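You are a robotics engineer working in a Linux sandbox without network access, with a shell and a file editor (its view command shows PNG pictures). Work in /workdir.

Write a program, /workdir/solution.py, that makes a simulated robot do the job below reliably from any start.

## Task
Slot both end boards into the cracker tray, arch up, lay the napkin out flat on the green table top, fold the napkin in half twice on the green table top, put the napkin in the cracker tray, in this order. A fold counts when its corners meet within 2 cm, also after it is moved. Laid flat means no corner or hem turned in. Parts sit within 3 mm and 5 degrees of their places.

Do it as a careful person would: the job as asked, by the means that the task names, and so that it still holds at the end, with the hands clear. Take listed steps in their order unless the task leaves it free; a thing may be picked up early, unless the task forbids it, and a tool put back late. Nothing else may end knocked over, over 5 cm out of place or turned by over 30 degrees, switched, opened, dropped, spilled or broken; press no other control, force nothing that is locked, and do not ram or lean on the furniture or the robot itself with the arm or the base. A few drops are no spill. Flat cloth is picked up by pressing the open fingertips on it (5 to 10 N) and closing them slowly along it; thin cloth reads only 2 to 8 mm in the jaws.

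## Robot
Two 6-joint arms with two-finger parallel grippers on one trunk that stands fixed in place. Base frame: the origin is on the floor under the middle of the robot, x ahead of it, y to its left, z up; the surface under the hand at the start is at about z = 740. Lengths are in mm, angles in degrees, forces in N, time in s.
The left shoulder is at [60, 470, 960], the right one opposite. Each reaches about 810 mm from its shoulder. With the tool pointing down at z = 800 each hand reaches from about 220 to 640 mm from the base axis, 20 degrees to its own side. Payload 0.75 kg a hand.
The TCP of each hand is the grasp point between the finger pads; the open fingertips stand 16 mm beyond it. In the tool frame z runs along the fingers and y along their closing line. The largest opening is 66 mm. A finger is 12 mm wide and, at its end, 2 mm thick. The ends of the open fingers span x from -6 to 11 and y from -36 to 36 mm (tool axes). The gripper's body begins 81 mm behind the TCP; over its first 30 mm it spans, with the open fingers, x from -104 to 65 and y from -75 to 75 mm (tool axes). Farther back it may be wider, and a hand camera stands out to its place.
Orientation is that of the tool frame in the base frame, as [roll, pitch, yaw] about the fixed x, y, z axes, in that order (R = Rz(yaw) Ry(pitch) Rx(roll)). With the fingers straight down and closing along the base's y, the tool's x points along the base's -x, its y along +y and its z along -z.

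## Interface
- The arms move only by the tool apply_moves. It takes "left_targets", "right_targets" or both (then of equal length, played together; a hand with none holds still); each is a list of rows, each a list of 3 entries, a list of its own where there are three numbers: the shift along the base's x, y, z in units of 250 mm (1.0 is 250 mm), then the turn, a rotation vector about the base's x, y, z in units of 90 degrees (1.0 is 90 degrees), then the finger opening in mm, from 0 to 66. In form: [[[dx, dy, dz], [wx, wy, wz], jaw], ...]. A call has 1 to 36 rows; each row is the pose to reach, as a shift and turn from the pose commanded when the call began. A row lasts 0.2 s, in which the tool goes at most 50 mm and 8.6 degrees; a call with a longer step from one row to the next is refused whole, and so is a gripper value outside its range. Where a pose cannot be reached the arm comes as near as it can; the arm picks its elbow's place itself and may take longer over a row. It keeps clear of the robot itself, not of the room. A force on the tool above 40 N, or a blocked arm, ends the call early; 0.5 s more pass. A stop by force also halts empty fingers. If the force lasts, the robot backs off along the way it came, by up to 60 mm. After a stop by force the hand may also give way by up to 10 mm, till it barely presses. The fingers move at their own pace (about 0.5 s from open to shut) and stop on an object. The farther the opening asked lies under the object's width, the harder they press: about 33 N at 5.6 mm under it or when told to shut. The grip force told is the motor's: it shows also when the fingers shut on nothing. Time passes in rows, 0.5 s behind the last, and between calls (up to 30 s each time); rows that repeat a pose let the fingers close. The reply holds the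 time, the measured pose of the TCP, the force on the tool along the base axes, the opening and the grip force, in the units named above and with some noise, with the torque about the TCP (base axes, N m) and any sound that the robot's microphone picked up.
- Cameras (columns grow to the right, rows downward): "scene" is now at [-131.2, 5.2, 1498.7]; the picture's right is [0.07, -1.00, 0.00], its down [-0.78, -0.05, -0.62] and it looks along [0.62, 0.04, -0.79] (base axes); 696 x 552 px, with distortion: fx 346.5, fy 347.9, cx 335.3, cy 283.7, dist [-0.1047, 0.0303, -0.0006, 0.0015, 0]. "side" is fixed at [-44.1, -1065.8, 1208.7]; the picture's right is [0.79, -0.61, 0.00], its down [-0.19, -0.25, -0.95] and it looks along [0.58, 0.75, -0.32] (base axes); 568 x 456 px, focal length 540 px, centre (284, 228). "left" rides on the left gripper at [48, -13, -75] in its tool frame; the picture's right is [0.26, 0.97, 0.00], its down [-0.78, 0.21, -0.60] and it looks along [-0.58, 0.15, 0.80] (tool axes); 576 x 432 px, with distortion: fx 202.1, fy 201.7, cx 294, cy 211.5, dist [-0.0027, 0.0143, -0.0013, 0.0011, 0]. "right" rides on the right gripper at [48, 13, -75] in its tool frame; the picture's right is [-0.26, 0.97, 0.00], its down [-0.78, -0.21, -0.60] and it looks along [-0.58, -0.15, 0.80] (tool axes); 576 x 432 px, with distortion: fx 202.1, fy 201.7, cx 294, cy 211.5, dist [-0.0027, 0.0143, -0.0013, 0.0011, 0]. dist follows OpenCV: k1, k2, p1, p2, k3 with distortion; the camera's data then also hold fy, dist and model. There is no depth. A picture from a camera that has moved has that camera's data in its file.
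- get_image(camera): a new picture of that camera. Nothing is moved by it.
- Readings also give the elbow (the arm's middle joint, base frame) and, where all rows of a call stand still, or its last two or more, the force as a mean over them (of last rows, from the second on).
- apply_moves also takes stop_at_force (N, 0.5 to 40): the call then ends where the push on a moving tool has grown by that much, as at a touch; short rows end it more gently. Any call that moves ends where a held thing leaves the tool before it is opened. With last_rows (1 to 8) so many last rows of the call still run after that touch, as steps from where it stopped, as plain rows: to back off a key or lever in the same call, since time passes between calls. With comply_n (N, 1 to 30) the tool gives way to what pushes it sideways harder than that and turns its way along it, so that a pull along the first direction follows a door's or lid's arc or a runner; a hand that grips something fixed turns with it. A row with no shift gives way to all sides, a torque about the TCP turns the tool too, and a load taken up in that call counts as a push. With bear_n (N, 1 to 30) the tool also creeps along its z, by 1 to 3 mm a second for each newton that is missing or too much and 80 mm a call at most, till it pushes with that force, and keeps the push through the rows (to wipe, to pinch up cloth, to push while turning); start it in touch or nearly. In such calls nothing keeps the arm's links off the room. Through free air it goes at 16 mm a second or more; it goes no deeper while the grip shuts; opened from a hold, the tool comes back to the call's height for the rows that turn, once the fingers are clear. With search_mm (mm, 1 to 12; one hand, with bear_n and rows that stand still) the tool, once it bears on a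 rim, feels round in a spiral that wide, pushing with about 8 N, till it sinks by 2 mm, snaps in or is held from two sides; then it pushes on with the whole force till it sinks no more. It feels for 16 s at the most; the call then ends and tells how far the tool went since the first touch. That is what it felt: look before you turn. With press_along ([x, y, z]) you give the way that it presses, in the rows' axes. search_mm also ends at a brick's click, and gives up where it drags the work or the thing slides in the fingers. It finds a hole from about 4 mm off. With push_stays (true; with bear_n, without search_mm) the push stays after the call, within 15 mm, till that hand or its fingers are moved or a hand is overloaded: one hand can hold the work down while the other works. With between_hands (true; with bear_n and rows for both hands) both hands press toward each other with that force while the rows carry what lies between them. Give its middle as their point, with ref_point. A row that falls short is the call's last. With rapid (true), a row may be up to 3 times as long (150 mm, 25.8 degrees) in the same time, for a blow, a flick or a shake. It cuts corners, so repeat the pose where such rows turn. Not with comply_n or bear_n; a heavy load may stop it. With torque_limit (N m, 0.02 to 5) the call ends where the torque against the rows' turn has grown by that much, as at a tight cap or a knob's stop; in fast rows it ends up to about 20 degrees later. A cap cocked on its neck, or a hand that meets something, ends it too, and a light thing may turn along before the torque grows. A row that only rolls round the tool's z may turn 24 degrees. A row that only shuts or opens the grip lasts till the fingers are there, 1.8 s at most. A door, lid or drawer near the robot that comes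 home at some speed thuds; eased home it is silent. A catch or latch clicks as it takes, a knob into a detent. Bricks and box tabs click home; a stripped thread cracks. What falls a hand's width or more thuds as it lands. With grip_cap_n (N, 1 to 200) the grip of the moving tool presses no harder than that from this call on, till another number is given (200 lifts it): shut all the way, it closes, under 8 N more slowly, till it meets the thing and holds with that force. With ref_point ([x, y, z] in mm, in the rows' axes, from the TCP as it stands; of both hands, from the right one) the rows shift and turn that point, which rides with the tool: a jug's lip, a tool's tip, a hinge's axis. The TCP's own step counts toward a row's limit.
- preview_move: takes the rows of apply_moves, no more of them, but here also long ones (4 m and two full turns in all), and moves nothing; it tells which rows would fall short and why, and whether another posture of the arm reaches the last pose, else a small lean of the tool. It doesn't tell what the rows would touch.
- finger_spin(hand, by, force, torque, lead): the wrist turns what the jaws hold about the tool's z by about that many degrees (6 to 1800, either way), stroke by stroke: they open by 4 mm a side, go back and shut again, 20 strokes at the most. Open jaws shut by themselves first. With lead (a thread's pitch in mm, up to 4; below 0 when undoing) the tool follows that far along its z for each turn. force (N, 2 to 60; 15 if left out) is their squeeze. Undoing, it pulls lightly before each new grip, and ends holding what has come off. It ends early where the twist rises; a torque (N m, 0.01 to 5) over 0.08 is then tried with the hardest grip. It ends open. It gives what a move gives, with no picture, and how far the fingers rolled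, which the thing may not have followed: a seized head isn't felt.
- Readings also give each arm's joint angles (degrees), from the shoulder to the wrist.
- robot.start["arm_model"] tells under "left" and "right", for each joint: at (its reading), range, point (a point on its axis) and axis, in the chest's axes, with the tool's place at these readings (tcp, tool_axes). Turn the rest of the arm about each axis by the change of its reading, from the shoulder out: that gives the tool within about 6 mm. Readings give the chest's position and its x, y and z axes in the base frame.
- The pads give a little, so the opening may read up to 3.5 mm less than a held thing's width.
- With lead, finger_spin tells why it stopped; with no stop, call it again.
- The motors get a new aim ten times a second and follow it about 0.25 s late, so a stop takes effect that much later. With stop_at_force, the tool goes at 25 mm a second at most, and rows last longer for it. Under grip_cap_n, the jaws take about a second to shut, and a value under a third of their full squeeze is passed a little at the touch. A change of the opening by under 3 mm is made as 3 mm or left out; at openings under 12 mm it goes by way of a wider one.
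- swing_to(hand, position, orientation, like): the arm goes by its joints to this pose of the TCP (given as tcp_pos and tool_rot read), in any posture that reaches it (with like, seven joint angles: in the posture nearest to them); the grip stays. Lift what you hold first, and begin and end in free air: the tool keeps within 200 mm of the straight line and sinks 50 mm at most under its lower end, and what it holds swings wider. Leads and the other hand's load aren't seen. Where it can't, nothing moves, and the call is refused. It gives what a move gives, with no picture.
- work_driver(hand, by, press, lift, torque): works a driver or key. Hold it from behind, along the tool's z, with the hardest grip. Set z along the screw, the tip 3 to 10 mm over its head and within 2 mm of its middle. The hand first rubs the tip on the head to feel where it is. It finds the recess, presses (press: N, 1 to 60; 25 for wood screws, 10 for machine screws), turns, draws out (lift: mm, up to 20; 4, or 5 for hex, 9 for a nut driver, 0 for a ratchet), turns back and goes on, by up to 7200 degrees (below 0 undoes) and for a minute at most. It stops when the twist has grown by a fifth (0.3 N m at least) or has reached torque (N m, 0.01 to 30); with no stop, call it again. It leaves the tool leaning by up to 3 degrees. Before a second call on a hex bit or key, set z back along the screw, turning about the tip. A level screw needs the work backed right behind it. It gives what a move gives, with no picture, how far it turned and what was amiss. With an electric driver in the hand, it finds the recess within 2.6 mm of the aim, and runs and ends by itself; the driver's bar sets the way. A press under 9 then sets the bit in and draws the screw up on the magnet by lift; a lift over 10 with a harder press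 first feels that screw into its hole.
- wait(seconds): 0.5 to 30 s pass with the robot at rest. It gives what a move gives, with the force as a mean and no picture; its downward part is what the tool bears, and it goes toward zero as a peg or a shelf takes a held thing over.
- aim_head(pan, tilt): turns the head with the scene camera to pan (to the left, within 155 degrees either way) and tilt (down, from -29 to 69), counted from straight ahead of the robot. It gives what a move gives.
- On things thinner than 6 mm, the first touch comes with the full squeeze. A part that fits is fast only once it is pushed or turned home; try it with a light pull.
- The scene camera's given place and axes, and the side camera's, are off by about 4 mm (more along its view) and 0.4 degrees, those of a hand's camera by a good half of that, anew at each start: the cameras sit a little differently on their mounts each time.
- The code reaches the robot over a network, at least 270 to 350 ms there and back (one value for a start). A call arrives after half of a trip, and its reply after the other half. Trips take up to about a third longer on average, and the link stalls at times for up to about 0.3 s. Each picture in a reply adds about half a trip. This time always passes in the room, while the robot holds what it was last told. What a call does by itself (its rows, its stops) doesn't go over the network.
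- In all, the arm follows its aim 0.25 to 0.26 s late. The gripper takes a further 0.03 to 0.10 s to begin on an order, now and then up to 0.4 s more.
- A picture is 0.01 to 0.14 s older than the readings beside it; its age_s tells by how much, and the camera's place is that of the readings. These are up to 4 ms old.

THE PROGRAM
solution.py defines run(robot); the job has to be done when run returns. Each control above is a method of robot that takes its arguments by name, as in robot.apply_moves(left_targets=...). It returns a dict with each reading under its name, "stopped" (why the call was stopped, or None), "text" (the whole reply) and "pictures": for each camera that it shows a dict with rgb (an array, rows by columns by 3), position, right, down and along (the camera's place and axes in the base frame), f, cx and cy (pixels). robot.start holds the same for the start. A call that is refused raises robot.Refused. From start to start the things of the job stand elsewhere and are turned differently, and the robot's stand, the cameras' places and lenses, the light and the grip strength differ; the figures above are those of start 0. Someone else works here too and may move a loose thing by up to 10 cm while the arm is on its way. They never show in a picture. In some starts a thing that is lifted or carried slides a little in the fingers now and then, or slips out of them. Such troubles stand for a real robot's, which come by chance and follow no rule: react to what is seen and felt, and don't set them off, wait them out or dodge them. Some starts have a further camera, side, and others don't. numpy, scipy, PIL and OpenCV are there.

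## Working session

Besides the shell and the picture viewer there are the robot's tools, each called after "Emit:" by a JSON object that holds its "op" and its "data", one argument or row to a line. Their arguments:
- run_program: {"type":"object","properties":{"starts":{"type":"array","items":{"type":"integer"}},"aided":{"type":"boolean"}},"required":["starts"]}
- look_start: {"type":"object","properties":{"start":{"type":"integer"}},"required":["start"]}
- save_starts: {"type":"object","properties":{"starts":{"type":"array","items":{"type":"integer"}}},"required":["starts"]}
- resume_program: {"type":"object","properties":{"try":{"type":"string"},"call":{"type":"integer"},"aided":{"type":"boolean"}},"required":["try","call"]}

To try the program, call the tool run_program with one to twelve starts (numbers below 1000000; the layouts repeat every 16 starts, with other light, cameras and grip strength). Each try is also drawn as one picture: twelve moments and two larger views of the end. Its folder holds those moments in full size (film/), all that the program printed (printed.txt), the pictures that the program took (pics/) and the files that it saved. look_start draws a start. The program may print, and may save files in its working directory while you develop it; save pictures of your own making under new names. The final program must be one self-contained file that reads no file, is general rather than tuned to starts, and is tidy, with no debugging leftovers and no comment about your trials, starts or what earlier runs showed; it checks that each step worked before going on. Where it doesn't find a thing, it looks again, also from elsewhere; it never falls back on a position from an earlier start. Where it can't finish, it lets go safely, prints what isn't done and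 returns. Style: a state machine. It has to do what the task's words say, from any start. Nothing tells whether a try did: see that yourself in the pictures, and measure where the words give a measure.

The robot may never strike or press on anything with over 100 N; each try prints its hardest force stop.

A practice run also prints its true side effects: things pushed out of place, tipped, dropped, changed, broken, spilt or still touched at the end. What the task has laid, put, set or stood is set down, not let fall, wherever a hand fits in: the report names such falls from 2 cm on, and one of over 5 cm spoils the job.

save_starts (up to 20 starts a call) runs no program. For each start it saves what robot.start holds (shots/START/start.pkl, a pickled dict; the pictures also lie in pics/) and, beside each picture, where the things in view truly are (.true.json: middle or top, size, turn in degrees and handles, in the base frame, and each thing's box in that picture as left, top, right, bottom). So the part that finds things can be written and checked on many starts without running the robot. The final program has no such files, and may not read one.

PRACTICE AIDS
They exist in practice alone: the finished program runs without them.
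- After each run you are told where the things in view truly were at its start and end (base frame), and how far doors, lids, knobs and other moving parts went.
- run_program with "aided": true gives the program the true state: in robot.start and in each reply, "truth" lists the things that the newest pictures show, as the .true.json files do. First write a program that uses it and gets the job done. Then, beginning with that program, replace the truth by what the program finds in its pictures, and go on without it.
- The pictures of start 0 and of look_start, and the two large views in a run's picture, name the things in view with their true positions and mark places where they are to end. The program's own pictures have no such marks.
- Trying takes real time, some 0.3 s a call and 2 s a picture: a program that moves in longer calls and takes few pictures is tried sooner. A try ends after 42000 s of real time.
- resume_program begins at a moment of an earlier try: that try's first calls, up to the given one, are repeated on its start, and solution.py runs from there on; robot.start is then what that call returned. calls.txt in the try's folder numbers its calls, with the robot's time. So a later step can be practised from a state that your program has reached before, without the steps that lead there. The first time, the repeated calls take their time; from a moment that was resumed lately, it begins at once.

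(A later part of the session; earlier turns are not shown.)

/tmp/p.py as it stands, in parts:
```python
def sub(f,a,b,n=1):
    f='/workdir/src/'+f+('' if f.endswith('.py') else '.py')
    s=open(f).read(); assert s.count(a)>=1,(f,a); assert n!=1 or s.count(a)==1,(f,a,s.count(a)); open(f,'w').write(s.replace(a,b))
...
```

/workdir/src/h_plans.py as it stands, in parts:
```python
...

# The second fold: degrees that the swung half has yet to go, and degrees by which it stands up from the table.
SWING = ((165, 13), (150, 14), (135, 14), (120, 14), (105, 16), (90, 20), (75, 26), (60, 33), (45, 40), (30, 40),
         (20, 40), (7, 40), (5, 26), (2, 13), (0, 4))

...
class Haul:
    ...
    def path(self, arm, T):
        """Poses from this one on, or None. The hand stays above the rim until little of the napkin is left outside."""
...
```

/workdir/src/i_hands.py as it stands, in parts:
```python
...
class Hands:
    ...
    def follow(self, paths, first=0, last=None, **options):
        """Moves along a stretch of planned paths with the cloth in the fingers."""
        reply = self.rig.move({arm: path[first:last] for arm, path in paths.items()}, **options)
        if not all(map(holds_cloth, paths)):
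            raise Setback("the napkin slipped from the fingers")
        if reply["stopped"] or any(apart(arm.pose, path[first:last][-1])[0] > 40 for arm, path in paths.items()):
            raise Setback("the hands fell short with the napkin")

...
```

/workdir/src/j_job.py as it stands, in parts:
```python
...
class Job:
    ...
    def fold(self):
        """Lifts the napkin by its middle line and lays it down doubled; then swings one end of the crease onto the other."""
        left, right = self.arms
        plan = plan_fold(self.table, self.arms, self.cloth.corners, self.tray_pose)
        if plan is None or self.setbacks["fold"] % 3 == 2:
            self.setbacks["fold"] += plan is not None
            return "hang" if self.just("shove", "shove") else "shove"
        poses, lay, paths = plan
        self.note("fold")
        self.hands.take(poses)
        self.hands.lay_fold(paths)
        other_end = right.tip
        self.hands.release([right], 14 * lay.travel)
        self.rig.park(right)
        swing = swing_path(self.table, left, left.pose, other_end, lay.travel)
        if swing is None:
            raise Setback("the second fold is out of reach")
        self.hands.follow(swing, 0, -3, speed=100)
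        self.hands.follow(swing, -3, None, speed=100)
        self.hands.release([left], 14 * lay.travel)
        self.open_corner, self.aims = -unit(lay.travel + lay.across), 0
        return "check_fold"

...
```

```bash
cd /workdir; cat dev/p.py; python3 - <<'E'
import sys; sys.path.insert(0,'dev')
from p import *
sub('h_plans.py','''# The second fold: degrees that the swung half has yet to go, and degrees by which it stands up from the table.
SWING = ((165, 13), (150, 14), (135, 14), (120, 14), (105, 16), (90, 20), (75, 26), (60, 33), (45, 40), (30, 40),
         (20, 40), (7, 40), (5, 26), (2, 13), (0, 4))''','''# The second fold: degrees that the swung half has yet to go, and degrees by which its held part is raised about its diagonal.
SWING = ((90, 160), (90, 135), (90, 110), (85, 90), (70, 80), (55, 70), (40, 60), (28, 48), (18, 42), (8, 40), (6, 26),
         (4, 16), (3, 10))''')
sub('j_job.py','''        self.hands.follow(swing, 0, -3, speed=100)
        self.hands.follow(swing, -3, None, speed=100)
''','''        self.hands.follow(swing, speed=40)
''')
E
cat dev/dryall.sh; cat dev/dry2.py | head -120
```

```text
def sub(f,a,b,n=1):
    f='/workdir/src/'+f+('' if f.endswith('.py') else '.py')
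    s=open(f).read(); assert s.count(a)>=1,(f,a); assert n!=1 or s.count(a)==1,(f,a,s.count(a)); open(f,'w').write(s.replace(a,b))
def between(f,a,b,new):
    f='/workdir/src/'+f+('' if f.endswith('.py') else '.py')
    s=open(f).read(); i=s.index(a); j=s.index(b,i) if b else len(s); open(f,'w').write(s[:i]+new+s[j:])
cd /workdir/dev; python3 dry.py 026_start0/pics/034 026_start0/pics/047 063_start0/pics/102 063_start0/pics/111 061_start43/pics/119 061_start43/pics/128 063_start0/pics/111 063_start0/pics/083 060_start0/pics/154 060_start0/pics/165 060_start0/pics/165 060_start0/pics/193 2>&1 | tail -5
from dummy import *
os.makedirs('/tmp/dry',exist_ok=True); os.chdir('/tmp/dry')
st=pickle.load(open('/workdir/shots/5/start.pkl','rb'))
G={}; exec(compile(open('/workdir/solution.py').read(),'solution.py','exec'),G)
G['find_corner']=lambda s,c,o:c
B=[12,9,3]; G['bluntness']=lambda *a:B.pop(0) if B else 2
pics=[picture('/workdir/runs/'+f+'_scene.png') for f in sys.argv[1:]]
D=Dummy(st,pics[0]); view=G['Job'].view_napkin
def nxt(J):
    if pics: D.pic=pics.pop(0)
    return view(J)
G['Job'].view_napkin=nxt
G['run'](D)
print(open('dev.txt').read()[-5000:])
```

```bash
cd /workdir; cat src/f_boards.py; cat src/d_survey.py
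```

```text
# ---------------------------------------------------------------- the end boards

GRIP_Z, BOARD_JAW, SLOT_DEPTH, CARRY_LIFT = BOARD_HEIGHT - 13, 30.0, WALL_TOP - TRAY_FLOOR, 84.0
GRIPS = [(yaw, lean, along) for yaw in (0, 180) for lean in (30, 35, 20, 10, 0) for along in (0, -15, 15, -30, 30, -42, 42)]


def board_grip(yaw, lean, along):
    """The tool on a board's top edge, in the board's axes."""
    return tool_pose([along, 0, GRIP_Z], yaw, lean) @ pose([-PAD_X, 0, 0])


def keeps_clear(T, gap, bodies, margin=4.0):
    points = apply(T, hand_points(gap))
    low = points[points[:, 2] < PLATFORM_TOP + 2 + margin]
    return not np.any(low[:, 0] < PLATFORM_X + 2 + margin) and all(body.clearance(points) > margin for body in bodies)


def ease(arm, T, heights, least=2.0):
    """A cost that grows toward the end of the arm's reach at a pose and these heights over it; inf beyond."""
    slack = min(arm.slack(shifted(T, UP * height)) for height in heights)
    return np.inf if slack < least else (max(9 - slack, 0) / 4) ** 2


def tipped_poses(arm, board, grip, height):
    """(cost, tool pose, degrees) for a grip on a board that is tipped toward the robot about this height."""
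    pivot = pose(UP * height)
    for tipped in (0, 4, 8, 12, 18, 26):
        T = board @ pivot @ pose(rotation=rot_x(tipped)) @ inverse(pivot) @ grip
        cost = ease(arm, T, (0, 45)) + (tipped / 6) ** 2 + 8 * (tipped > 8)
        if cost < np.inf:
            yield cost, T, tipped
        if cost < 0.5:
            return


def ways_to_take(arm, board, others, grips=GRIPS):
    """(cost, tool pose, opening, grip) for a board in the rack."""
    found = []
    for yaw, lean, along in grips:
        grip = board_grip(yaw, lean, along)
        for cost, T, tipped in tipped_poses(arm, board, grip, 25):
            if keeps_clear(T, BOARD_JAW, others):
                found.append((cost + ((lean - 30) / 25) ** 2 + (along / 40) ** 2, T, BOARD_JAW + 0.7 * tipped, grip))
    return sorted(found, key=lambda way: way[0])


def ways_to_seat(arm, start, grip, tray, side, margin):
    """(cost, the board's pose in the tray's axes) for a board held with this grip, coming from the start pose."""
    found = []
    for half_turn in (0, 180):
        seat = slot_pose(side) @ pose(rotation=rot_z(half_turn))
        T = tray[0].frame.world @ seat @ grip
        cost = ease(arm, T, (0, CARRY_LIFT), max(margin / 2, 0))
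        if cost < np.inf and keeps_clear(T, BOARD_JAW, tray, margin):
            cost += 2 * (not keeps_clear(T, BOARD_JAW, tray, margin + 6))
            roll = arm.joints(T)[5]
            found.append((cost + (max(abs(roll) - 110, 0) / 50) ** 2 + abs(roll - arm.joints(start)[5]) / 150, seat))
    return sorted(found, key=lambda way: way[0])


def plan_fetch(arm, rack, tray, side):
    """The best (tool pose, opening) that takes the rack's nearest board so that it can go into this slot."""
    plans = []
    for cost, T, jaw, grip in ways_to_take(arm, rack[1].frame.world, rack[2:] + tray)[:30]:
        plans += [(cost + way[0], T, jaw) for way in ways_to_seat(arm, T, grip, tray, side, 4.0)[:1]]
    if not plans:
        raise Setback("the board is out of reach")
    return min(plans, key=lambda plan: plan[0])[1:]


def plan_pull(arm, rack, grip, tray, table, before):
    """The least (move in its own axes, tool pose) that brings the rack within easy reach, after the moves before."""
    home, options = rack[0].frame.world, []
    outline = np.array([[x, y, 0] for x in np.linspace(-118, 118, 9) for y in (-40, 40)])
    walls = Body(Solid([box([-125, 125], [-128, 128], [-50, 50])]), tray[0].frame)
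    margin = min(walls.clearance(apply(home, outline)) - 1, 10)
    tallest = max(table.at(table.height, apply(home, outline)).max(), TABLE_Z + LOW_THINGS)
    for shift, swing in itertools.product((0, 10, 20, 30, 38, 55, 75), (0, -7, 7, -14, 14, -21, 21)):
        move = pose([0, -shift, 0], rot_z(swing))
        T, (distance, angle) = home @ move, apart(before @ move, pose())
        held = min(tipped_poses(arm, T @ rack[1].frame.local, grip, 8), key=lambda way: way[0], default=None)
        if (held is None or walls.clearance(apply(T, outline)) < margin
                or table.at(table.height, apply(T, outline)).max() > tallest):
            continue
        cost = 0.5 * held[0] + 3 * (shift != 0 or swing != 0) + (distance / 25) ** 2 + (angle / 15) ** 2
        cost += 30 * (distance > 42 or angle > 24)
        if len(rack) == 3:
            ways = ways_to_take(arm, T @ rack[2].frame.guess, tray, GRIPS[::3])
            cost += ways[0][0] if ways else 60
        options.append((cost, move, held[1]))
    return min(options, key=lambda option: option[0])[1:] if options else (pose(), None)


class Joiner:
    """Moves boards from the rack into the tray with one hand, watching with its camera and the scene camera."""

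    def __init__(self, rig, arm):
        self.rig, self.arm = rig, arm
        self.drift, self.grip = np.eye(4), None

    def look(self):
        return [self.rig.look(self.arm, 1.5, 0.5), self.rig.look()]

    def measure(self, shots, bodies, others=()):
        """Fits bodies to the pictures and notes how far the hand truly is from its reading; returns the agreements."""
        scores = fit(shots, bodies, others, outline=(9, 5), edge=(3, 2, 1.5))
        self.drift = self.arm.pose @ inverse(shots[0].hand.world)
        return scores

    def go(self, path, **options):
        return self.rig.move({self.arm: [self.drift @ T for T in path]}, **options)

    def back_off(self):
        self.rig.grip([self.arm], BOARD_JAW)
        self.rig.move({self.arm: self.arm.nearest(shifted(self.arm.pose, UP * 55))}, speed=110)
        self.grip = None

    def holds(self):
        return 5.0 < self.arm.gap < 13.0

    def take(self, rack, T, jaw, tray):
        """Shuts the fingers on the rack's nearest board; returns the rack's bodies as seen from close by."""
        rig, arm = self.rig, self.arm
        on_board = inverse(rack[1].frame.world) @ T
        rig.travel({arm: shifted(T, UP * 45)}, jaw=jaw, height=880)
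        rack = rack_bodies(rack[0].frame.world, [np.sign(body.frame.guess[1, 3]) for body in rack[1:]])
        scores = self.measure(self.look(), rack, tray)
        if scores[:, 1].mean() < 0.45:
            raise Setback("the board is not where it was")
        over, T = (arm.nearest(self.drift @ shifted(rack[1].frame.world @ on_board, UP * height)) for height in (30, 0))
        if rig.move({arm: [over, T]}, speed=70, hold=1)["stopped"]:
            self.back_off()
            raise Setback("the fingers met something on the way to the board")
        rig.settle({arm: T})
        rig.grip([arm], 0.0)
        if not self.holds():
            self.back_off()
            raise Setback("the fingers did not get hold of the board")
        seen = inverse(rack[1].frame.world) @ inverse(self.drift) @ arm.pose
        yaw = 0 if seen[0, 0] > 0 else 180
        lean = math.degrees(math.atan2(seen[0, 2], -seen[2, 2])) * (1 if yaw == 0 else -1)
        self.grip = tool_pose(seen[:3, 3] * [1, 0, 1], yaw, lean)
        return rack

    def pull(self, T):
        """Slides the rack over the table by the board that is held in it."""
        self.go([shifted(inverse(self.drift) @ self.arm.pose, UP * 1.5), shifted(T, UP * 1.5)], speed=45, hold=1)

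    def lift(self):
        """Draws the board straight up to the height at which it is carried."""
        arm, start = self.arm, self.arm.pose
        rise = TABLE_Z + RACK_FLOOR + GRIP_Z + CARRY_LIFT - start[2, 3]
        if rise > 45:
            self.rig.move({arm: shifted(start, UP * 20)}, speed=50)
            self.rig.move({arm: [arm.nearest(shifted(start, UP * height)) for height in (45, rise)]}, speed=120)
        if not self.holds():
            raise Setback("the board slipped from the fingers")

    def board_in_hand(self, shots, others):
        """The held board as the pictures show it: where it was gripped, or else where it has slid to."""
        best, at_pads = (0.0, None), pose(self.grip[:3, 3])
        for drop, tilt in itertools.product((0, 9, -9, 18), (0, 10, -10, 22, -22)):
            slid = inverse(self.grip) @ at_pads @ pose(-UP * drop, rot_y(tilt)) @ inverse(at_pads)
            board = Body(BOARD, Frame(slid, Play([5, 0.3, 4], [0.4, 3, 0.4]), Frame(self.arm.pose)))
            _, score = best_fit(shots, [[board]], others, outline=(9, 5), edge=(3, 2), likeness=board_likeness)
            best = max(best, (score, board.frame.local), key=lambda found: found[0])
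            if score > 0.6:
                break
        if best[0] < 0.3:
            raise Setback("the board is not to be seen in the fingers")
        return Body(BOARD, Frame(best[1], Play([4, 0.3, 4], [0.4, 3, 0.4]), shots[0].hand))

    def aim(self, tray, seated):
        """Measures the tray and the board in the hand anew; returns the tray's bodies."""
        shots, tray = self.look(), tray_bodies(tray[0].frame.world, seated)
        board = self.board_in_hand(shots, tray)
        scores = self.measure(shots, tray + [board])
        self.grip = inverse(board.frame.local)
        if scores[:, 0].max() < 0.5:
            raise Setback("the tray is not where it was")
        return tray

    def seat(self, tray, seat, seated):
        """Enters one end of the board, lays it against the wall, then levels the board and presses it down."""
        def at(height, along=0.0, tilt=0.0):
            return tray[0].frame.world @ seat @ pose([along * end, 0, height], rot_y(tilt * end)) @ self.grip

        rig, arm, end = self.rig, self.arm, np.sign(self.grip[0, 0])
        self.drift = np.eye(4)
        rig.travel({arm: at(SLOT_DEPTH + 20)}, height=TABLE_Z + GRIP_Z + CARRY_LIFT)
        for _ in range(3):
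            tray = self.aim(tray, seated)
            goal = self.drift @ at(SLOT_DEPTH + 20)
            if np.dot(apart(arm.pose, goal), [1.0, 2.0]) < 12:
                break
            if not keeps_clear(at(0), BOARD_JAW, tray, -2.0):
                raise Setback("the board has turned too far in the fingers")
            rig.move({arm: goal}, speed=80)
        self.go([at(SLOT_DEPTH + 12, -2.5, 3.5)], speed=60, hold=1)
        rig.settle({arm: self.drift @ at(SLOT_DEPTH + 12, -2.5, 3.5)}, 1.2)
        way = [at(SLOT_DEPTH - 3, -2.5, 3.5), at(SLOT_DEPTH - 3, 1.8, 3.5), at(SLOT_DEPTH - 12, 1.5)]
        if not self.go(way, speed=22, hold=1, stop_at_force=22)["stopped"]:
            self.go([at(12, 1.5)], speed=25, stop_at_force=22)
            rig.play({arm: [(arm.q, 0.0)] * 6}, bear_n=9, press_along=DOWN)
        if self.holds() and (inverse(self.drift) @ arm.pose)[2, 3] < at(7)[2, 3]:
            tray = self.aim(tray, seated)
            off = inverse(at(0) @ inverse(self.grip)) @ inverse(self.drift) @ arm.pose @ inverse(self.grip)
            feet = apply(off, box([-BOARD_HALF, BOARD_HALF], [0], [0]))
            if np.abs(feet[:, 1]).max() < 4 and feet[:, 2].max() < 4:
                self.back_off()
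                return tray
        rig.move({arm: arm.nearest(shifted(arm.pose, UP * 45))}, speed=70)
        raise Setback("the board did not go into its slot")

    def stand_in(self, tray):
        """Stands the held board on the tray's floor, across its corners, and lets go."""
        poses = [tray[0].frame.world @ pose(UP * TRAY_FLOOR, rot_z(yaw)) @ self.grip for yaw in (45, 135, 225, 315)]
        T = max(poses, key=self.arm.slack)
        self.rig.travel({self.arm: shifted(T, UP * 30)}, height=TABLE_Z + GRIP_Z + CARRY_LIFT + 20)
        self.rig.move({self.arm: T}, speed=25, stop_at_force=10)
        self.back_off()


# ---------------------------------------------------------------- the things, and finding them

WALL_TOP, TRAY_FLOOR, SLOT_Y, TRAY_INSIDE = 42.0, 8.0, 116.0, 104.0
BOARD_HALF, BOARD_HEIGHT, RACK_FLOOR, RACK_PITCH = 114.0, 58.0, 6.0, 22.0


def tray_parts():
    parts = [box([-125, 125], [-128, 128], [0, TRAY_FLOOR])]
    for sx in (1, -1):
        parts.append(box([115 * sx, 125 * sx], [-128, 128], [0, WALL_TOP]))
        for sy in (1, -1):
            for back, face, lip in ((128, 121.9, 123.9), (104, 110.1, 108.1)):
                xs = [107 * sx, 116 * sx]
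                parts.append(np.vstack([box(xs, [back * sy, face * sy], [1, WALL_TOP - 6]),
                                        box(xs, [back * sy, lip * sy], [WALL_TOP])]))
    return parts


TRAY = Solid(tray_parts())
BOARD = Solid([np.vstack([box([-BOARD_HALF, BOARD_HALF], [-5, 5], [0, 36]),
                          box([-50, 50], [-5, 5], [BOARD_HEIGHT])])], 4.0)
RACK = Solid([box([-60, 60], [-38, 38], [0, RACK_FLOOR])]
             + [box([-60, 60], ys, [0, 18]) for ys in ([-38, -28.3], [-15.7, 15.7], [28.3, 38])])


class Chart:
    """A level grid over the table, with rows along x and columns along y."""

    def __init__(self, x=(150, 1000), y=(-700, 750), cell=3.0):
        self.origin, self.cell = np.array([x[0], y[0]], float), cell
        self.x, self.y = np.meshgrid(np.arange(*x, cell), np.arange(*y, cell), indexing="ij")

    def pixels(self, shot, z):
        points = np.c_[self.x.ravel(), self.y.ravel(), np.full(self.x.size, z)]
        return shot.pixels(points).reshape(*self.x.shape, 2)

    def place(self, cells, z=TABLE_Z):
        """Base-frame points of (row, column) pairs."""
        cells = np.asarray(cells, float)
        return np.concatenate([self.origin + cells * self.cell, np.full(cells.shape[:-1] + (1,), z)], axis=-1)

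    def cells(self, points):
        return (np.asarray(points, float)[..., :2] - self.origin) / self.cell

    def value(self, image, points):
        return ndimage.map_coordinates(np.asarray(image, np.float32), self.cells(points).T, order=1)

    def polygon(self, points):
        """The cells within the convex hull of these points."""
        mask = np.zeros(self.x.shape, np.uint8)
        cv2.fillConvexPoly(mask, cv2.convexHull(np.round(self.cells(points)[:, ::-1] * 16).astype(np.int32)), 1, shift=4)
        return mask > 0


def patches(mask):
    """The connected parts of a mask, the largest first."""
    labels, count = ndimage.label(mask)
    sizes = np.bincount(labels.ravel(), minlength=count + 1)[1:]
    return [labels == k + 1 for k in np.argsort(-sizes)[:8]]


def green_likeness(shot):
    sunlight = 0.3 * np.clip(shot.yellow, 0, 0.2) + 0.1 * np.clip(shot.light - 1.15, 0, 0.3)
    return (np.clip((0.11 + sunlight - shot.red) / 0.04, 0, 1) * np.clip((shot.light - 0.3) / 0.1, 0, 1)
            * np.clip((shot.yellow + 0.2) / 0.06, 0, 1))


def table_region(shot, chart):
    """The bare green on the chart, and the whole table top that it spans."""
    pixels = chart.pixels(shot, TABLE_Z)
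    green = ndimage.binary_opening((shot.sample(green_likeness(shot), pixels) > 0.5) & shot.clear(pixels), iterations=2)
    parts = patches(green)
    if not parts:
        raise Setback("the green table top is not in view")
    green = np.any([p for p in parts if p.sum() > 0.03 * parts[0].sum()], axis=0)
    corners = cv2.boxPoints(cv2.minAreaRect(np.argwhere(green).astype(np.float32)))
    return green, chart.polygon(chart.place(corners))


def on_table(T, shift=15.0, twist=5.0):
    """A frame that is free to slide and turn on the table."""
    return Frame(pose([T[0, 3], T[1, 3], TABLE_Z], rot_z(yaw_of(T))), Play([shift, shift, 0], [0, 0, twist]))


def best_fit(shots, candidates, others=(), **options):
    """Fits each candidate list of bodies, leaving the cameras as they were; returns the best list and its agreement."""
    cameras, results = [shot.frame for shot in shots], []
    for bodies in candidates:
        for shot, camera in zip(shots, cameras):
            shot.frame = Frame(camera.world, camera.play and Play(camera.play.spread[:3], camera.play.spread[3:]))
        results.append((fit(shots, bodies, others, **options).mean(), bodies))
    for shot, camera in zip(shots, cameras):
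        shot.frame = camera
    score, bodies = max(results, key=lambda result: result[0])
    return bodies, score


def rectangles(chart, votes, length, width, yaws):
    """(score, pose) of the best place at each yaw for a rectangle with votes inside it and none round it."""
    found, size = [], math.ceil((math.hypot(length, width) / 2 + 35) / chart.cell)
    for yaw in yaws:
        grid = np.stack(np.mgrid[-size:size + 1, -size:size + 1], axis=-1) * chart.cell @ rot_z(yaw)[:2, :2]
        beyond = (np.abs(grid) - [length / 2, width / 2]).max(axis=-1)
        stencil = np.where(beyond < 0, 1.0, np.where(beyond < 23, -1.2, 0)).astype(np.float32)
        score = cv2.filter2D(votes.astype(np.float32), -1, stencil, borderType=cv2.BORDER_CONSTANT)
        found.append((score.max(), pose(chart.place(np.unravel_index(score.argmax(), score.shape)), rot_z(yaw))))
    return sorted(found, key=lambda item: -item[0])


def slot_pose(side):
    """A seated board in the tray's axes; side is -1 or 1 along the tray's y."""
    return pose([0, side * SLOT_Y, TRAY_FLOOR])


def tray_bodies(T, seated):
    """The tray near this pose, with boards in these slots."""
    frame = on_table(T)
    return [Body(TRAY, frame)] + [
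        Body(BOARD, Frame(slot_pose(side), Play([0.7, 0.7, 0.2], [1, 0.1, 0.1]), frame)) for side in seated]


def find_tray(shot, seated=()):
    """The tray's pose from a picture of the whole table, or None."""
    chart = Chart(cell=5.0)
    table = ndimage.binary_dilation(table_region(shot, chart)[1], iterations=2)
    pixels = chart.pixels(shot, TABLE_Z + 20)
    votes = np.where(shot.clear(pixels), (shot.sample(wood_likeness(shot), pixels) - 0.5) * table, 0)
    T = rectangles(chart, votes, 254, 254, range(0, 90, 5))[0][1]
    quarters = (0, 90, 180, 270) if len(seated) == 1 else (0, 90)
    candidates = [tray_bodies(T @ pose(rotation=rot_z(quarter)), seated) for quarter in quarters]
    bodies, score = best_fit([shot], candidates, outline=(10, 6, 3), edge=(2, 1.5))
    return bodies[0].frame.world if score > 0.5 else None


def seated_boards(shot, tray):
    """The slots of the tray at this pose in which the picture shows a board."""
    seated = []
    for side in (-1, 1):
        bodies = tray_bodies(tray, [side])
        if best_fit([shot], [bodies[1:]], bodies[:1], edge=(2, 1.5))[1] > 0.6:
            seated.append(side)
    return seated


def rack_bodies(T, sides):
    """The rack near this pose, with a board in these of its slots (-1 and 1 along its y)."""
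    frame = on_table(T, 20, 8)
    return [Body(RACK, frame)] + [
        Body(BOARD, Frame(pose([0, side * RACK_PITCH, RACK_FLOOR]), Play([8, 0.7, 0.1], [2, 0.1, 0.3]), frame))
        for side in sides]


def find_rack(shot, sides, tray):
    """The bodies of the rack and its boards (its y points away from the robot) beside the tray's, or None."""
    chart = Chart(cell=4.0)
    pixels = chart.pixels(shot, TABLE_Z + 35)
    table = table_region(shot, chart)[1] & ~chart.polygon(apply(tray[0].frame.world, box([-135, 135], [-140, 140], [0])))
    votes = np.where(shot.clear(pixels), np.where(table, shot.sample(board_likeness(shot), pixels), 0) - 0.35, 0)
    candidates = []
    for _, T in rectangles(chart, votes, 215, 10 + 40 * len(sides), range(-180, 0, 6))[:2]:
        candidates += [rack_bodies(T @ pose([0, off - RACK_PITCH * np.mean(sides), 0]), sides) for off in (-10, 0, 10)]
    bodies, score = best_fit([shot], candidates, tray, outline=(8, 5, 3), edge=(2, 1.5))
    return bodies if score > 0.45 else None


def measure_mount(shot, arm):
    """Where the hand's camera sits, from the fingers' outline in its picture."""
    camera, hidden = shot.frame, shot.hidden
    shot.frame, shot.hidden = Frame(camera.guess, Play([1.6, 1.6, 3.0])), np.zeros_like(hidden)
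    blades = [Body(Solid([part], 2.0, above=-14.0), Frame(pose())) for part in finger_parts([BLADE], arm.gap)]
    score = fit([shot], blades, outline=(14, 8, 4), edge=(2.5, 2), likeness=finger_likeness).mean()
    change, shot.frame, shot.hidden = shot.frame.play.change[:3], camera, hidden
    return change if score > 0.45 else None


def calibrate(rig, scene, views, tray):
    """Finds joint offsets and camera mounts from views of the tray; views are (arm, joint readings, shot, mount)."""
    joints = {arm: [Play(0, np.eye(3)[axis] * spread) for axis, spread in zip(JOINT_AXES, (1.2, 0.6, 0.6, 3, 2, 3))]
              for arm in (rig.left, rig.right)}
    seen = {arm: [m for a, _, _, m in views if a is arm and m is not None] for arm in joints}
    mounts = {arm: (pose(np.median(seen[arm], axis=0)), Play([0.5, 0.5, 0.8], 0.25)) if seen[arm]
              else (pose(), Play([1.6, 1.6, 3.0], 0.25)) for arm in joints}
    body = Body(TRAY, on_table(tray))
    shots = [shot for _, _, shot, _ in views]
    singly = [shot.frame for shot in shots]
    for arm, q, shot, _ in views:
        links = [pose(SHOULDER[arm.name], rot_z(q[0])), pose((0, 0, 0), rot_y(q[1])), pose(UPPER_ARM, rot_y(q[2])),
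                 pose(UP * FOREARM, rot_z(q[3])), pose((0, 0, 0), rot_y(q[4])), pose((0, 0, 0), rot_z(q[5]))]
        frame = None
        for link, play in zip(links, joints[arm]):
            frame = Frame(link, play, frame)
        hand = Frame(pose(UP * WRIST_TO_TCP), Play(0.5, 0.2), frame)
        shot.frame = Frame(shot.frame.guess @ mounts[arm][0], mounts[arm][1], hand)
    scene.frame = Frame(scene.frame.guess, Play([2.5, 2.5, 5.0], 0.3))
    measures = []
    for shot, frame in zip(shots, singly):
        chain, shot.frame = shot.frame, Frame(frame.world)
        measures.append(Edges(shot, body, [body]))
        measures[-1].seek_edge(2)
        shot.frame = chain
    for scale in (30, 8, 2):
        adjust(measures, scale)
    fit([scene], [Body(TRAY, Frame(body.frame.world))], outline=(5, 3), edge=())
    scores = fit([scene] + shots, [body], edge=(2, 1.5))
    if scores.min() < 0.45:
        kept = [view for view, score in zip(views, scores[1:]) if score > scores[1:].min()]
        if len(kept) < 4:
            raise Setback("the views of the tray do not agree")
        for shot, frame in zip(shots, singly):
            shot.frame = frame
        return calibrate(rig, scene, kept, tray)
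    for arm in joints:
        arm.offsets = np.array([play.change[3 + axis] for axis, play in zip(JOINT_AXES, joints[arm])])
        arm.mount = mounts[arm][0] @ mounts[arm][1].matrix
    rig.head_error, rig.head_doubt = scene.frame.play.matrix, (1.0, 0.12)
    return body.frame.world
```

```bash
cd /workdir; cat dev/t61.py; cat dev/common.py; cat dev/dummy.py; ls shots | tr '\n' ' '; ls shots/5 shots/5/pics
```

```text
from v import *
import time,multiprocessing as mp
def pn(poses): return ' '.join('%s%s y%.0f l%.0f%s'%(a.name[0],tip_of(T)[:2].round().astype(int),tool_yaw(T),math.degrees(math.acos(min(-T[2,2],1))),'A'*bool(askew(T))) for a,T in poses.items())
class Sq: pass
def one(s):
    g=start_rig(s); sh=g.look(); tray=find_tray(sh,[]); t=Table(sh,tray); arms=(g.left,g.right); home=free_middle(t); out='%d near %d home %s stowed %s seated %s'%(s,t.near,home[:2],t.stowed is not None,seated_boards(sh,tray))
    C=home+np.array([[-1,-1,0],[1,-1,0],[1,1,0],[-1,1,0]])*173; t0=time.time()
    p=plan_fold(t,arms,C,tray)
    if p is None: return out+' NO FOLD'
    poses,lay,paths=p
    out+='\n   F %s -> %s line %d run %d (%.0fs)'%(pn(poses),pn({a:p[-1] for a,p in paths.items()}),lay.line,lay.run,time.time()-t0)
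    sw=swing_path(t,g.left,paths[g.left][-1],tip_of(paths[g.right][-1]),lay.travel)[g.left]; out+=' swing lean %.0f'%max(math.degrees(math.acos(min(-T[2,2],1))) for T in sw)
    c0=lay.end+15*lay.travel; q=Sq(); q.corners=np.array([c0,c0-173*lay.across,c0-173*(lay.across+lay.travel),c0-173*lay.travel]); o=-unit(lay.travel+lay.across)
    p=plan_twist(t,arms,q,o,tray)
    if p is None: return out+' NO TWIST'
    a,A,B=p; ang=wrap(tool_yaw(B)-tool_yaw(A)); m=q.corners.mean(0)+(touch_of(B)-touch_of(A))*[1,1,0]; o=rot_z(ang)@o; D=m+o*HALF_DIAGONAL; H=Haul(tray,m)
    out+='\n   T %s by %.0f %s gap %.0f side %d rim %d'%(pn({a:A}),ang,(m-q.corners.mean(0))[:2].round(),tray_distance(tray,D),H.side,H.rim)
    T=plan_bite(t,g.right,D,o,H)
    if T is None: return out+' NO BITE %s'%D[:2].round()
    P=H.path(g.right,T); tb=tray_bodies(tray,[-1,1]); out+=" clear %.0f"%min(b.clearance(apply(Q,hand_points(16))) for b in tb for Q in P)
    return out+' B %s -> %s'%(pn({g.right:T}),pn({g.right:P[-1]}))
if __name__=='__main__':
    with mp.Pool(2) as p: print('\n'.join(p.map(one,[int(a) for a in sys.argv[1:]] or range(16))))
def park(rig, arms=None):
    goals={a:tool_pose([270,480 if a is rig.left else -520,1080],180) for a in arms or (rig.left,rig.right)}
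    rig.travel(goals,jaw=66)
def do_calib(rig):
    L,Rr=rig.left,rig.right
    park(rig); rig.call("aim_head",pan=0.0,tilt=52.0)
    scene=rig.look(); tray=find_tray(scene); c=tray[:3,3]+UP*20
    views=[]
    plan=[[(Rr,c+[-80,-40,350],180,8),(L,np.array([380,330,1000]),90,52)],
          [(Rr,c+[-60,230,260],90,48)],
          [(Rr,c+[40,-120,280],90,0),(L,np.array([450,150,1000]),45,50)],
          [(Rr,c+[-100,-200,300],230,45),(L,np.array([330,20,1000]),100,45)]]
    for group in plan:
        rig.travel({a:viewing_pose(c,eye,yaw,sl) for a,eye,yaw,sl in group})
        for a,*_ in group:
            sh=rig.look(a,15,5); m=measure_mount(sh,a)
            sc=fit([sh],[Body(TRAY,Frame(tray))],outline=(40,30,20,10,5))
            note(a.name,'view',sc*100,sh.hand.play.change,m)
            if sc.min()>0.5: views.append((a,a.q.copy(),sh,m))
    park(rig)
    scene=rig.look()
    tray=calibrate(rig,scene,views,tray)
    note('tray',tray[:3,3],yaw_of(tray),R.thing('cracker tray'),L.offsets,Rr.offsets,rig.head_error[:3,3],turn_vector(rig.head_error[:3,:3]))
    keep(rig,tray)
    return tray
def status(tag,*arms):
    note(tag,*[x for a in arms for x in (a.name,'tip',a.tip,'F',a.force,'gap',a.gap)])
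def napkin():
    n=R.thing('napkin')[0]; note('napkin',n['own_corners'],'top',n['top_z'],'open',n['lies_open']); return np.array(n['own_corners']),np.array(n['centre'])
LAYOUT={(418.0, -350.0): 0, (449.0, -191.0): 1, (420.0, -344.0): 2, (424.0, -257.0): 3, (351.0, -256.0): 4, (412.0, -325.0): 5, (352.0, -332.0): 6, (462.0, -347.0): 7, (374.0, -252.0): 8, (362.0, -301.0): 9, (358.0, -330.0): 10, (400.0, -270.0): 11, (409.0, -299.0): 12, (363.0, -240.0): 13, (420.0, -298.0): 14, (360.0, -174.0): 15}
def layout():
    c=R.thing('cracker tray')[0]['centre']; return LAYOUT[min(LAYOUT,key=lambda k:abs(k[0]-c[0])+abs(k[1]-c[1]))]
def topview(rig,name,arm=None):
    sh=rig.look(arm); ch=Chart((190,690),(-150,500),1.0)
    cv2.imwrite(name+'.png',sh.sample(sh.rgb,ch.pixels(sh,741))[::-1,::-1,::-1].astype(np.uint8)); napkin()
def lean_for(a,p,yaw,want=12):
    best=max((min(a.slack(tip_pose(p,yaw,l)),want)-0.05*abs(l),l) for l in range(-35,36,5))
    return best[1]
def pinch2(rig,goals,opening=40,force=7):
    """goals: arm -> (point, yaw)"""
    G={a:(np.array([p[0],p[1],TABLE_Z]),yaw) for a,(p,yaw) in goals.items()}
    lean={a:lean_for(a,p+UP*30,yaw,20) for a,(p,yaw) in G.items()}
    at=lambda h:{a:tip_pose(p+UP*h,yaw,lean[a]) for a,(p,yaw) in G.items()}
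    rig.travel(at(50),jaw=opening,height=850); rig.move(at(12),speed=100); rig.move(at(3),speed=50)
    todo=list(G)
    rig.play({a:[(a.q,opening)]*3 for a in todo},bear_n=force,press_along=[0,0,-1]); status('bear',*G)
    for k in range(4):
        t=R.time; rig.play({a:[(a.q,0)] for a in todo},bear_n=force,press_along=[0,0,-1]); status('shut %.1fs'%(R.time-t),*G)
        todo=[a for a in todo if a.gap<1.2]
        if not todo: break
        rig.play({a:[(a.joints(a.pose@pose([0,0,TIP])@pose((0,0,0),rot_x([1,-2,1,0][k]))@pose([0,0,-TIP])),opening+6)]*3 for a in todo},bear_n=force,press_along=[0,0,-1])
    else: raise Setback('pinch')
    rig.move(at(40),speed=100); status('lifted',*G)
    return lean
def reach(a,p,yaw,least=0):
    p=np.array(p,float); to=bearing(p-SHOULDER[a.name])
    for l in range(least,70,2):
        T=tip_pose(p,yaw,l,to)
        if a.slack(T)>9: return T
    raise Setback('reach %s'%p)
PD=dict(press_along=[0,0,-1])
def low(a,p,yaw,h=0.0):
    p=np.array([p[0],p[1],TABLE_Z+h]); to=bearing(p-SHOULDER[a.name])
    for l in range(0,60,2):
        if a.slack(tip_pose(p+UP*max(40-h,0),yaw,l,to))>9: return tip_pose(p,yaw,l,to)
    raise Setback('reach %s'%p)
def touch(rig,goals,jaw,force,**k):
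    rig.travel({a:low(a,p,yaw,40) for a,(p,yaw) in goals.items()},jaw=jaw,height=830)
    rig.move({a:[low(a,p,yaw,12),low(a,p,yaw,4)] for a,(p,yaw) in goals.items()},speed=80)
    rig.play({a:[(a.q,jaw)]*3 for a in goals},bear_n=force,**PD,**k); status('touch',*goals)
def slide(rig,goals,force,speed=80):
    rig.move({a:shifted(a.pose,[p[0]-a.tip[0],p[1]-a.tip[1],0]) if yaw is None else low(a,p,yaw,a.tip[2]-TABLE_Z) for a,(p,yaw) in goals.items()},speed=speed,bear_n=force,**PD); status('slid',*goals)
def rise(rig,arms,h=50):
    rig.move({a:shifted(a.pose,UP*h) for a in arms})
from v import *
import time
class Dummy:
    """follows commands exactly (with the sag model undone roughly); shows one picture"""
    class Refused(Exception): pass
    def __init__(s,start,pic):
        s.pic=pic; s.T={h:rd(start,h) for h in('left','right')}; s.gap={'left':66,'right':66}; s.t=0; s.start=s.reply(); s.rows=0
        s.C={h:forward(h,command_for(joints_for(h,T),np.zeros(6))) for h,T in s.T.items()}
    def reply(s):
        r={'stopped':None,'text':'','time':s.t}
        for h,T in s.T.items():
            q=joints_for(h,T); r[h+'_tcp_pos']=T[:3,3]; r[h+'_tool_rot']=Rotation.from_matrix(T[:3,:3]).as_euler('xyz',degrees=True)
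            r[h+'_finger_gap']=s.gap[h]; r[h+'_force']=[0,0,0]; r[h+'_joint angles']=np.insert(q*([-1,1,1,-1,1,-1] if h=='left' else 1),2,0)
        return r
    def get_image(s,camera): return {'pictures':{camera:s.pic}}
    def apply_moves(s,**k):
        for h in s.T:
            rows=k.get(h+'_targets')
            if not rows: continue
            P=np.array([[0,0,0]]+[r[0] for r in rows])*250; assert len(rows)<=36 and np.linalg.norm(np.diff(P,axis=0),axis=1).max()<=50.01,('step',np.linalg.norm(np.diff(P,axis=0),axis=1).round(),s.reply()[h+'_joint angles'].round(),s.T[h][:3,3].round())
            q=joints_for(h,s.T[h]); C0=s.C[h]; n=len(rows)
            for d,w,j in rows:
                C=pose(C0[:3,3]+np.array(d)*250,turn(np.array(w)*90)@C0[:3,:3]); c=joints_for(h,C)
                if c is None: r=s.reply(); r['stopped']='short'; return r
                assert apart(C,s.C[h])[1]<8.61,'turn'
                for _ in range(3): q=q+np.clip(0,c-command_for(q,np.ones(6)),c-command_for(q,-np.ones(6)))
                s.C[h]=C; s.T[h]=forward(h,q); s.gap[h]=max(j,2)
        s.t+=n*.2+.8
        return s.reply()
def picture(f):
    p=json.load(open(f[:-4]+'.json')); p['rgb']=cv2.imread(f)[:,:,::-1].copy(); return p
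0 1 10 11 12 13 14 15 2 3 4 5 6 7 8 9 shots/5:
pics
start.pkl

shots/5/pics:
000_left.json
000_left.png
000_left.true.json
000_right.json
000_right.png
000_right.true.json
000_scene.json
000_scene.png
000_scene.true.json
000_side.json
000_side.png
000_side.true.json
```

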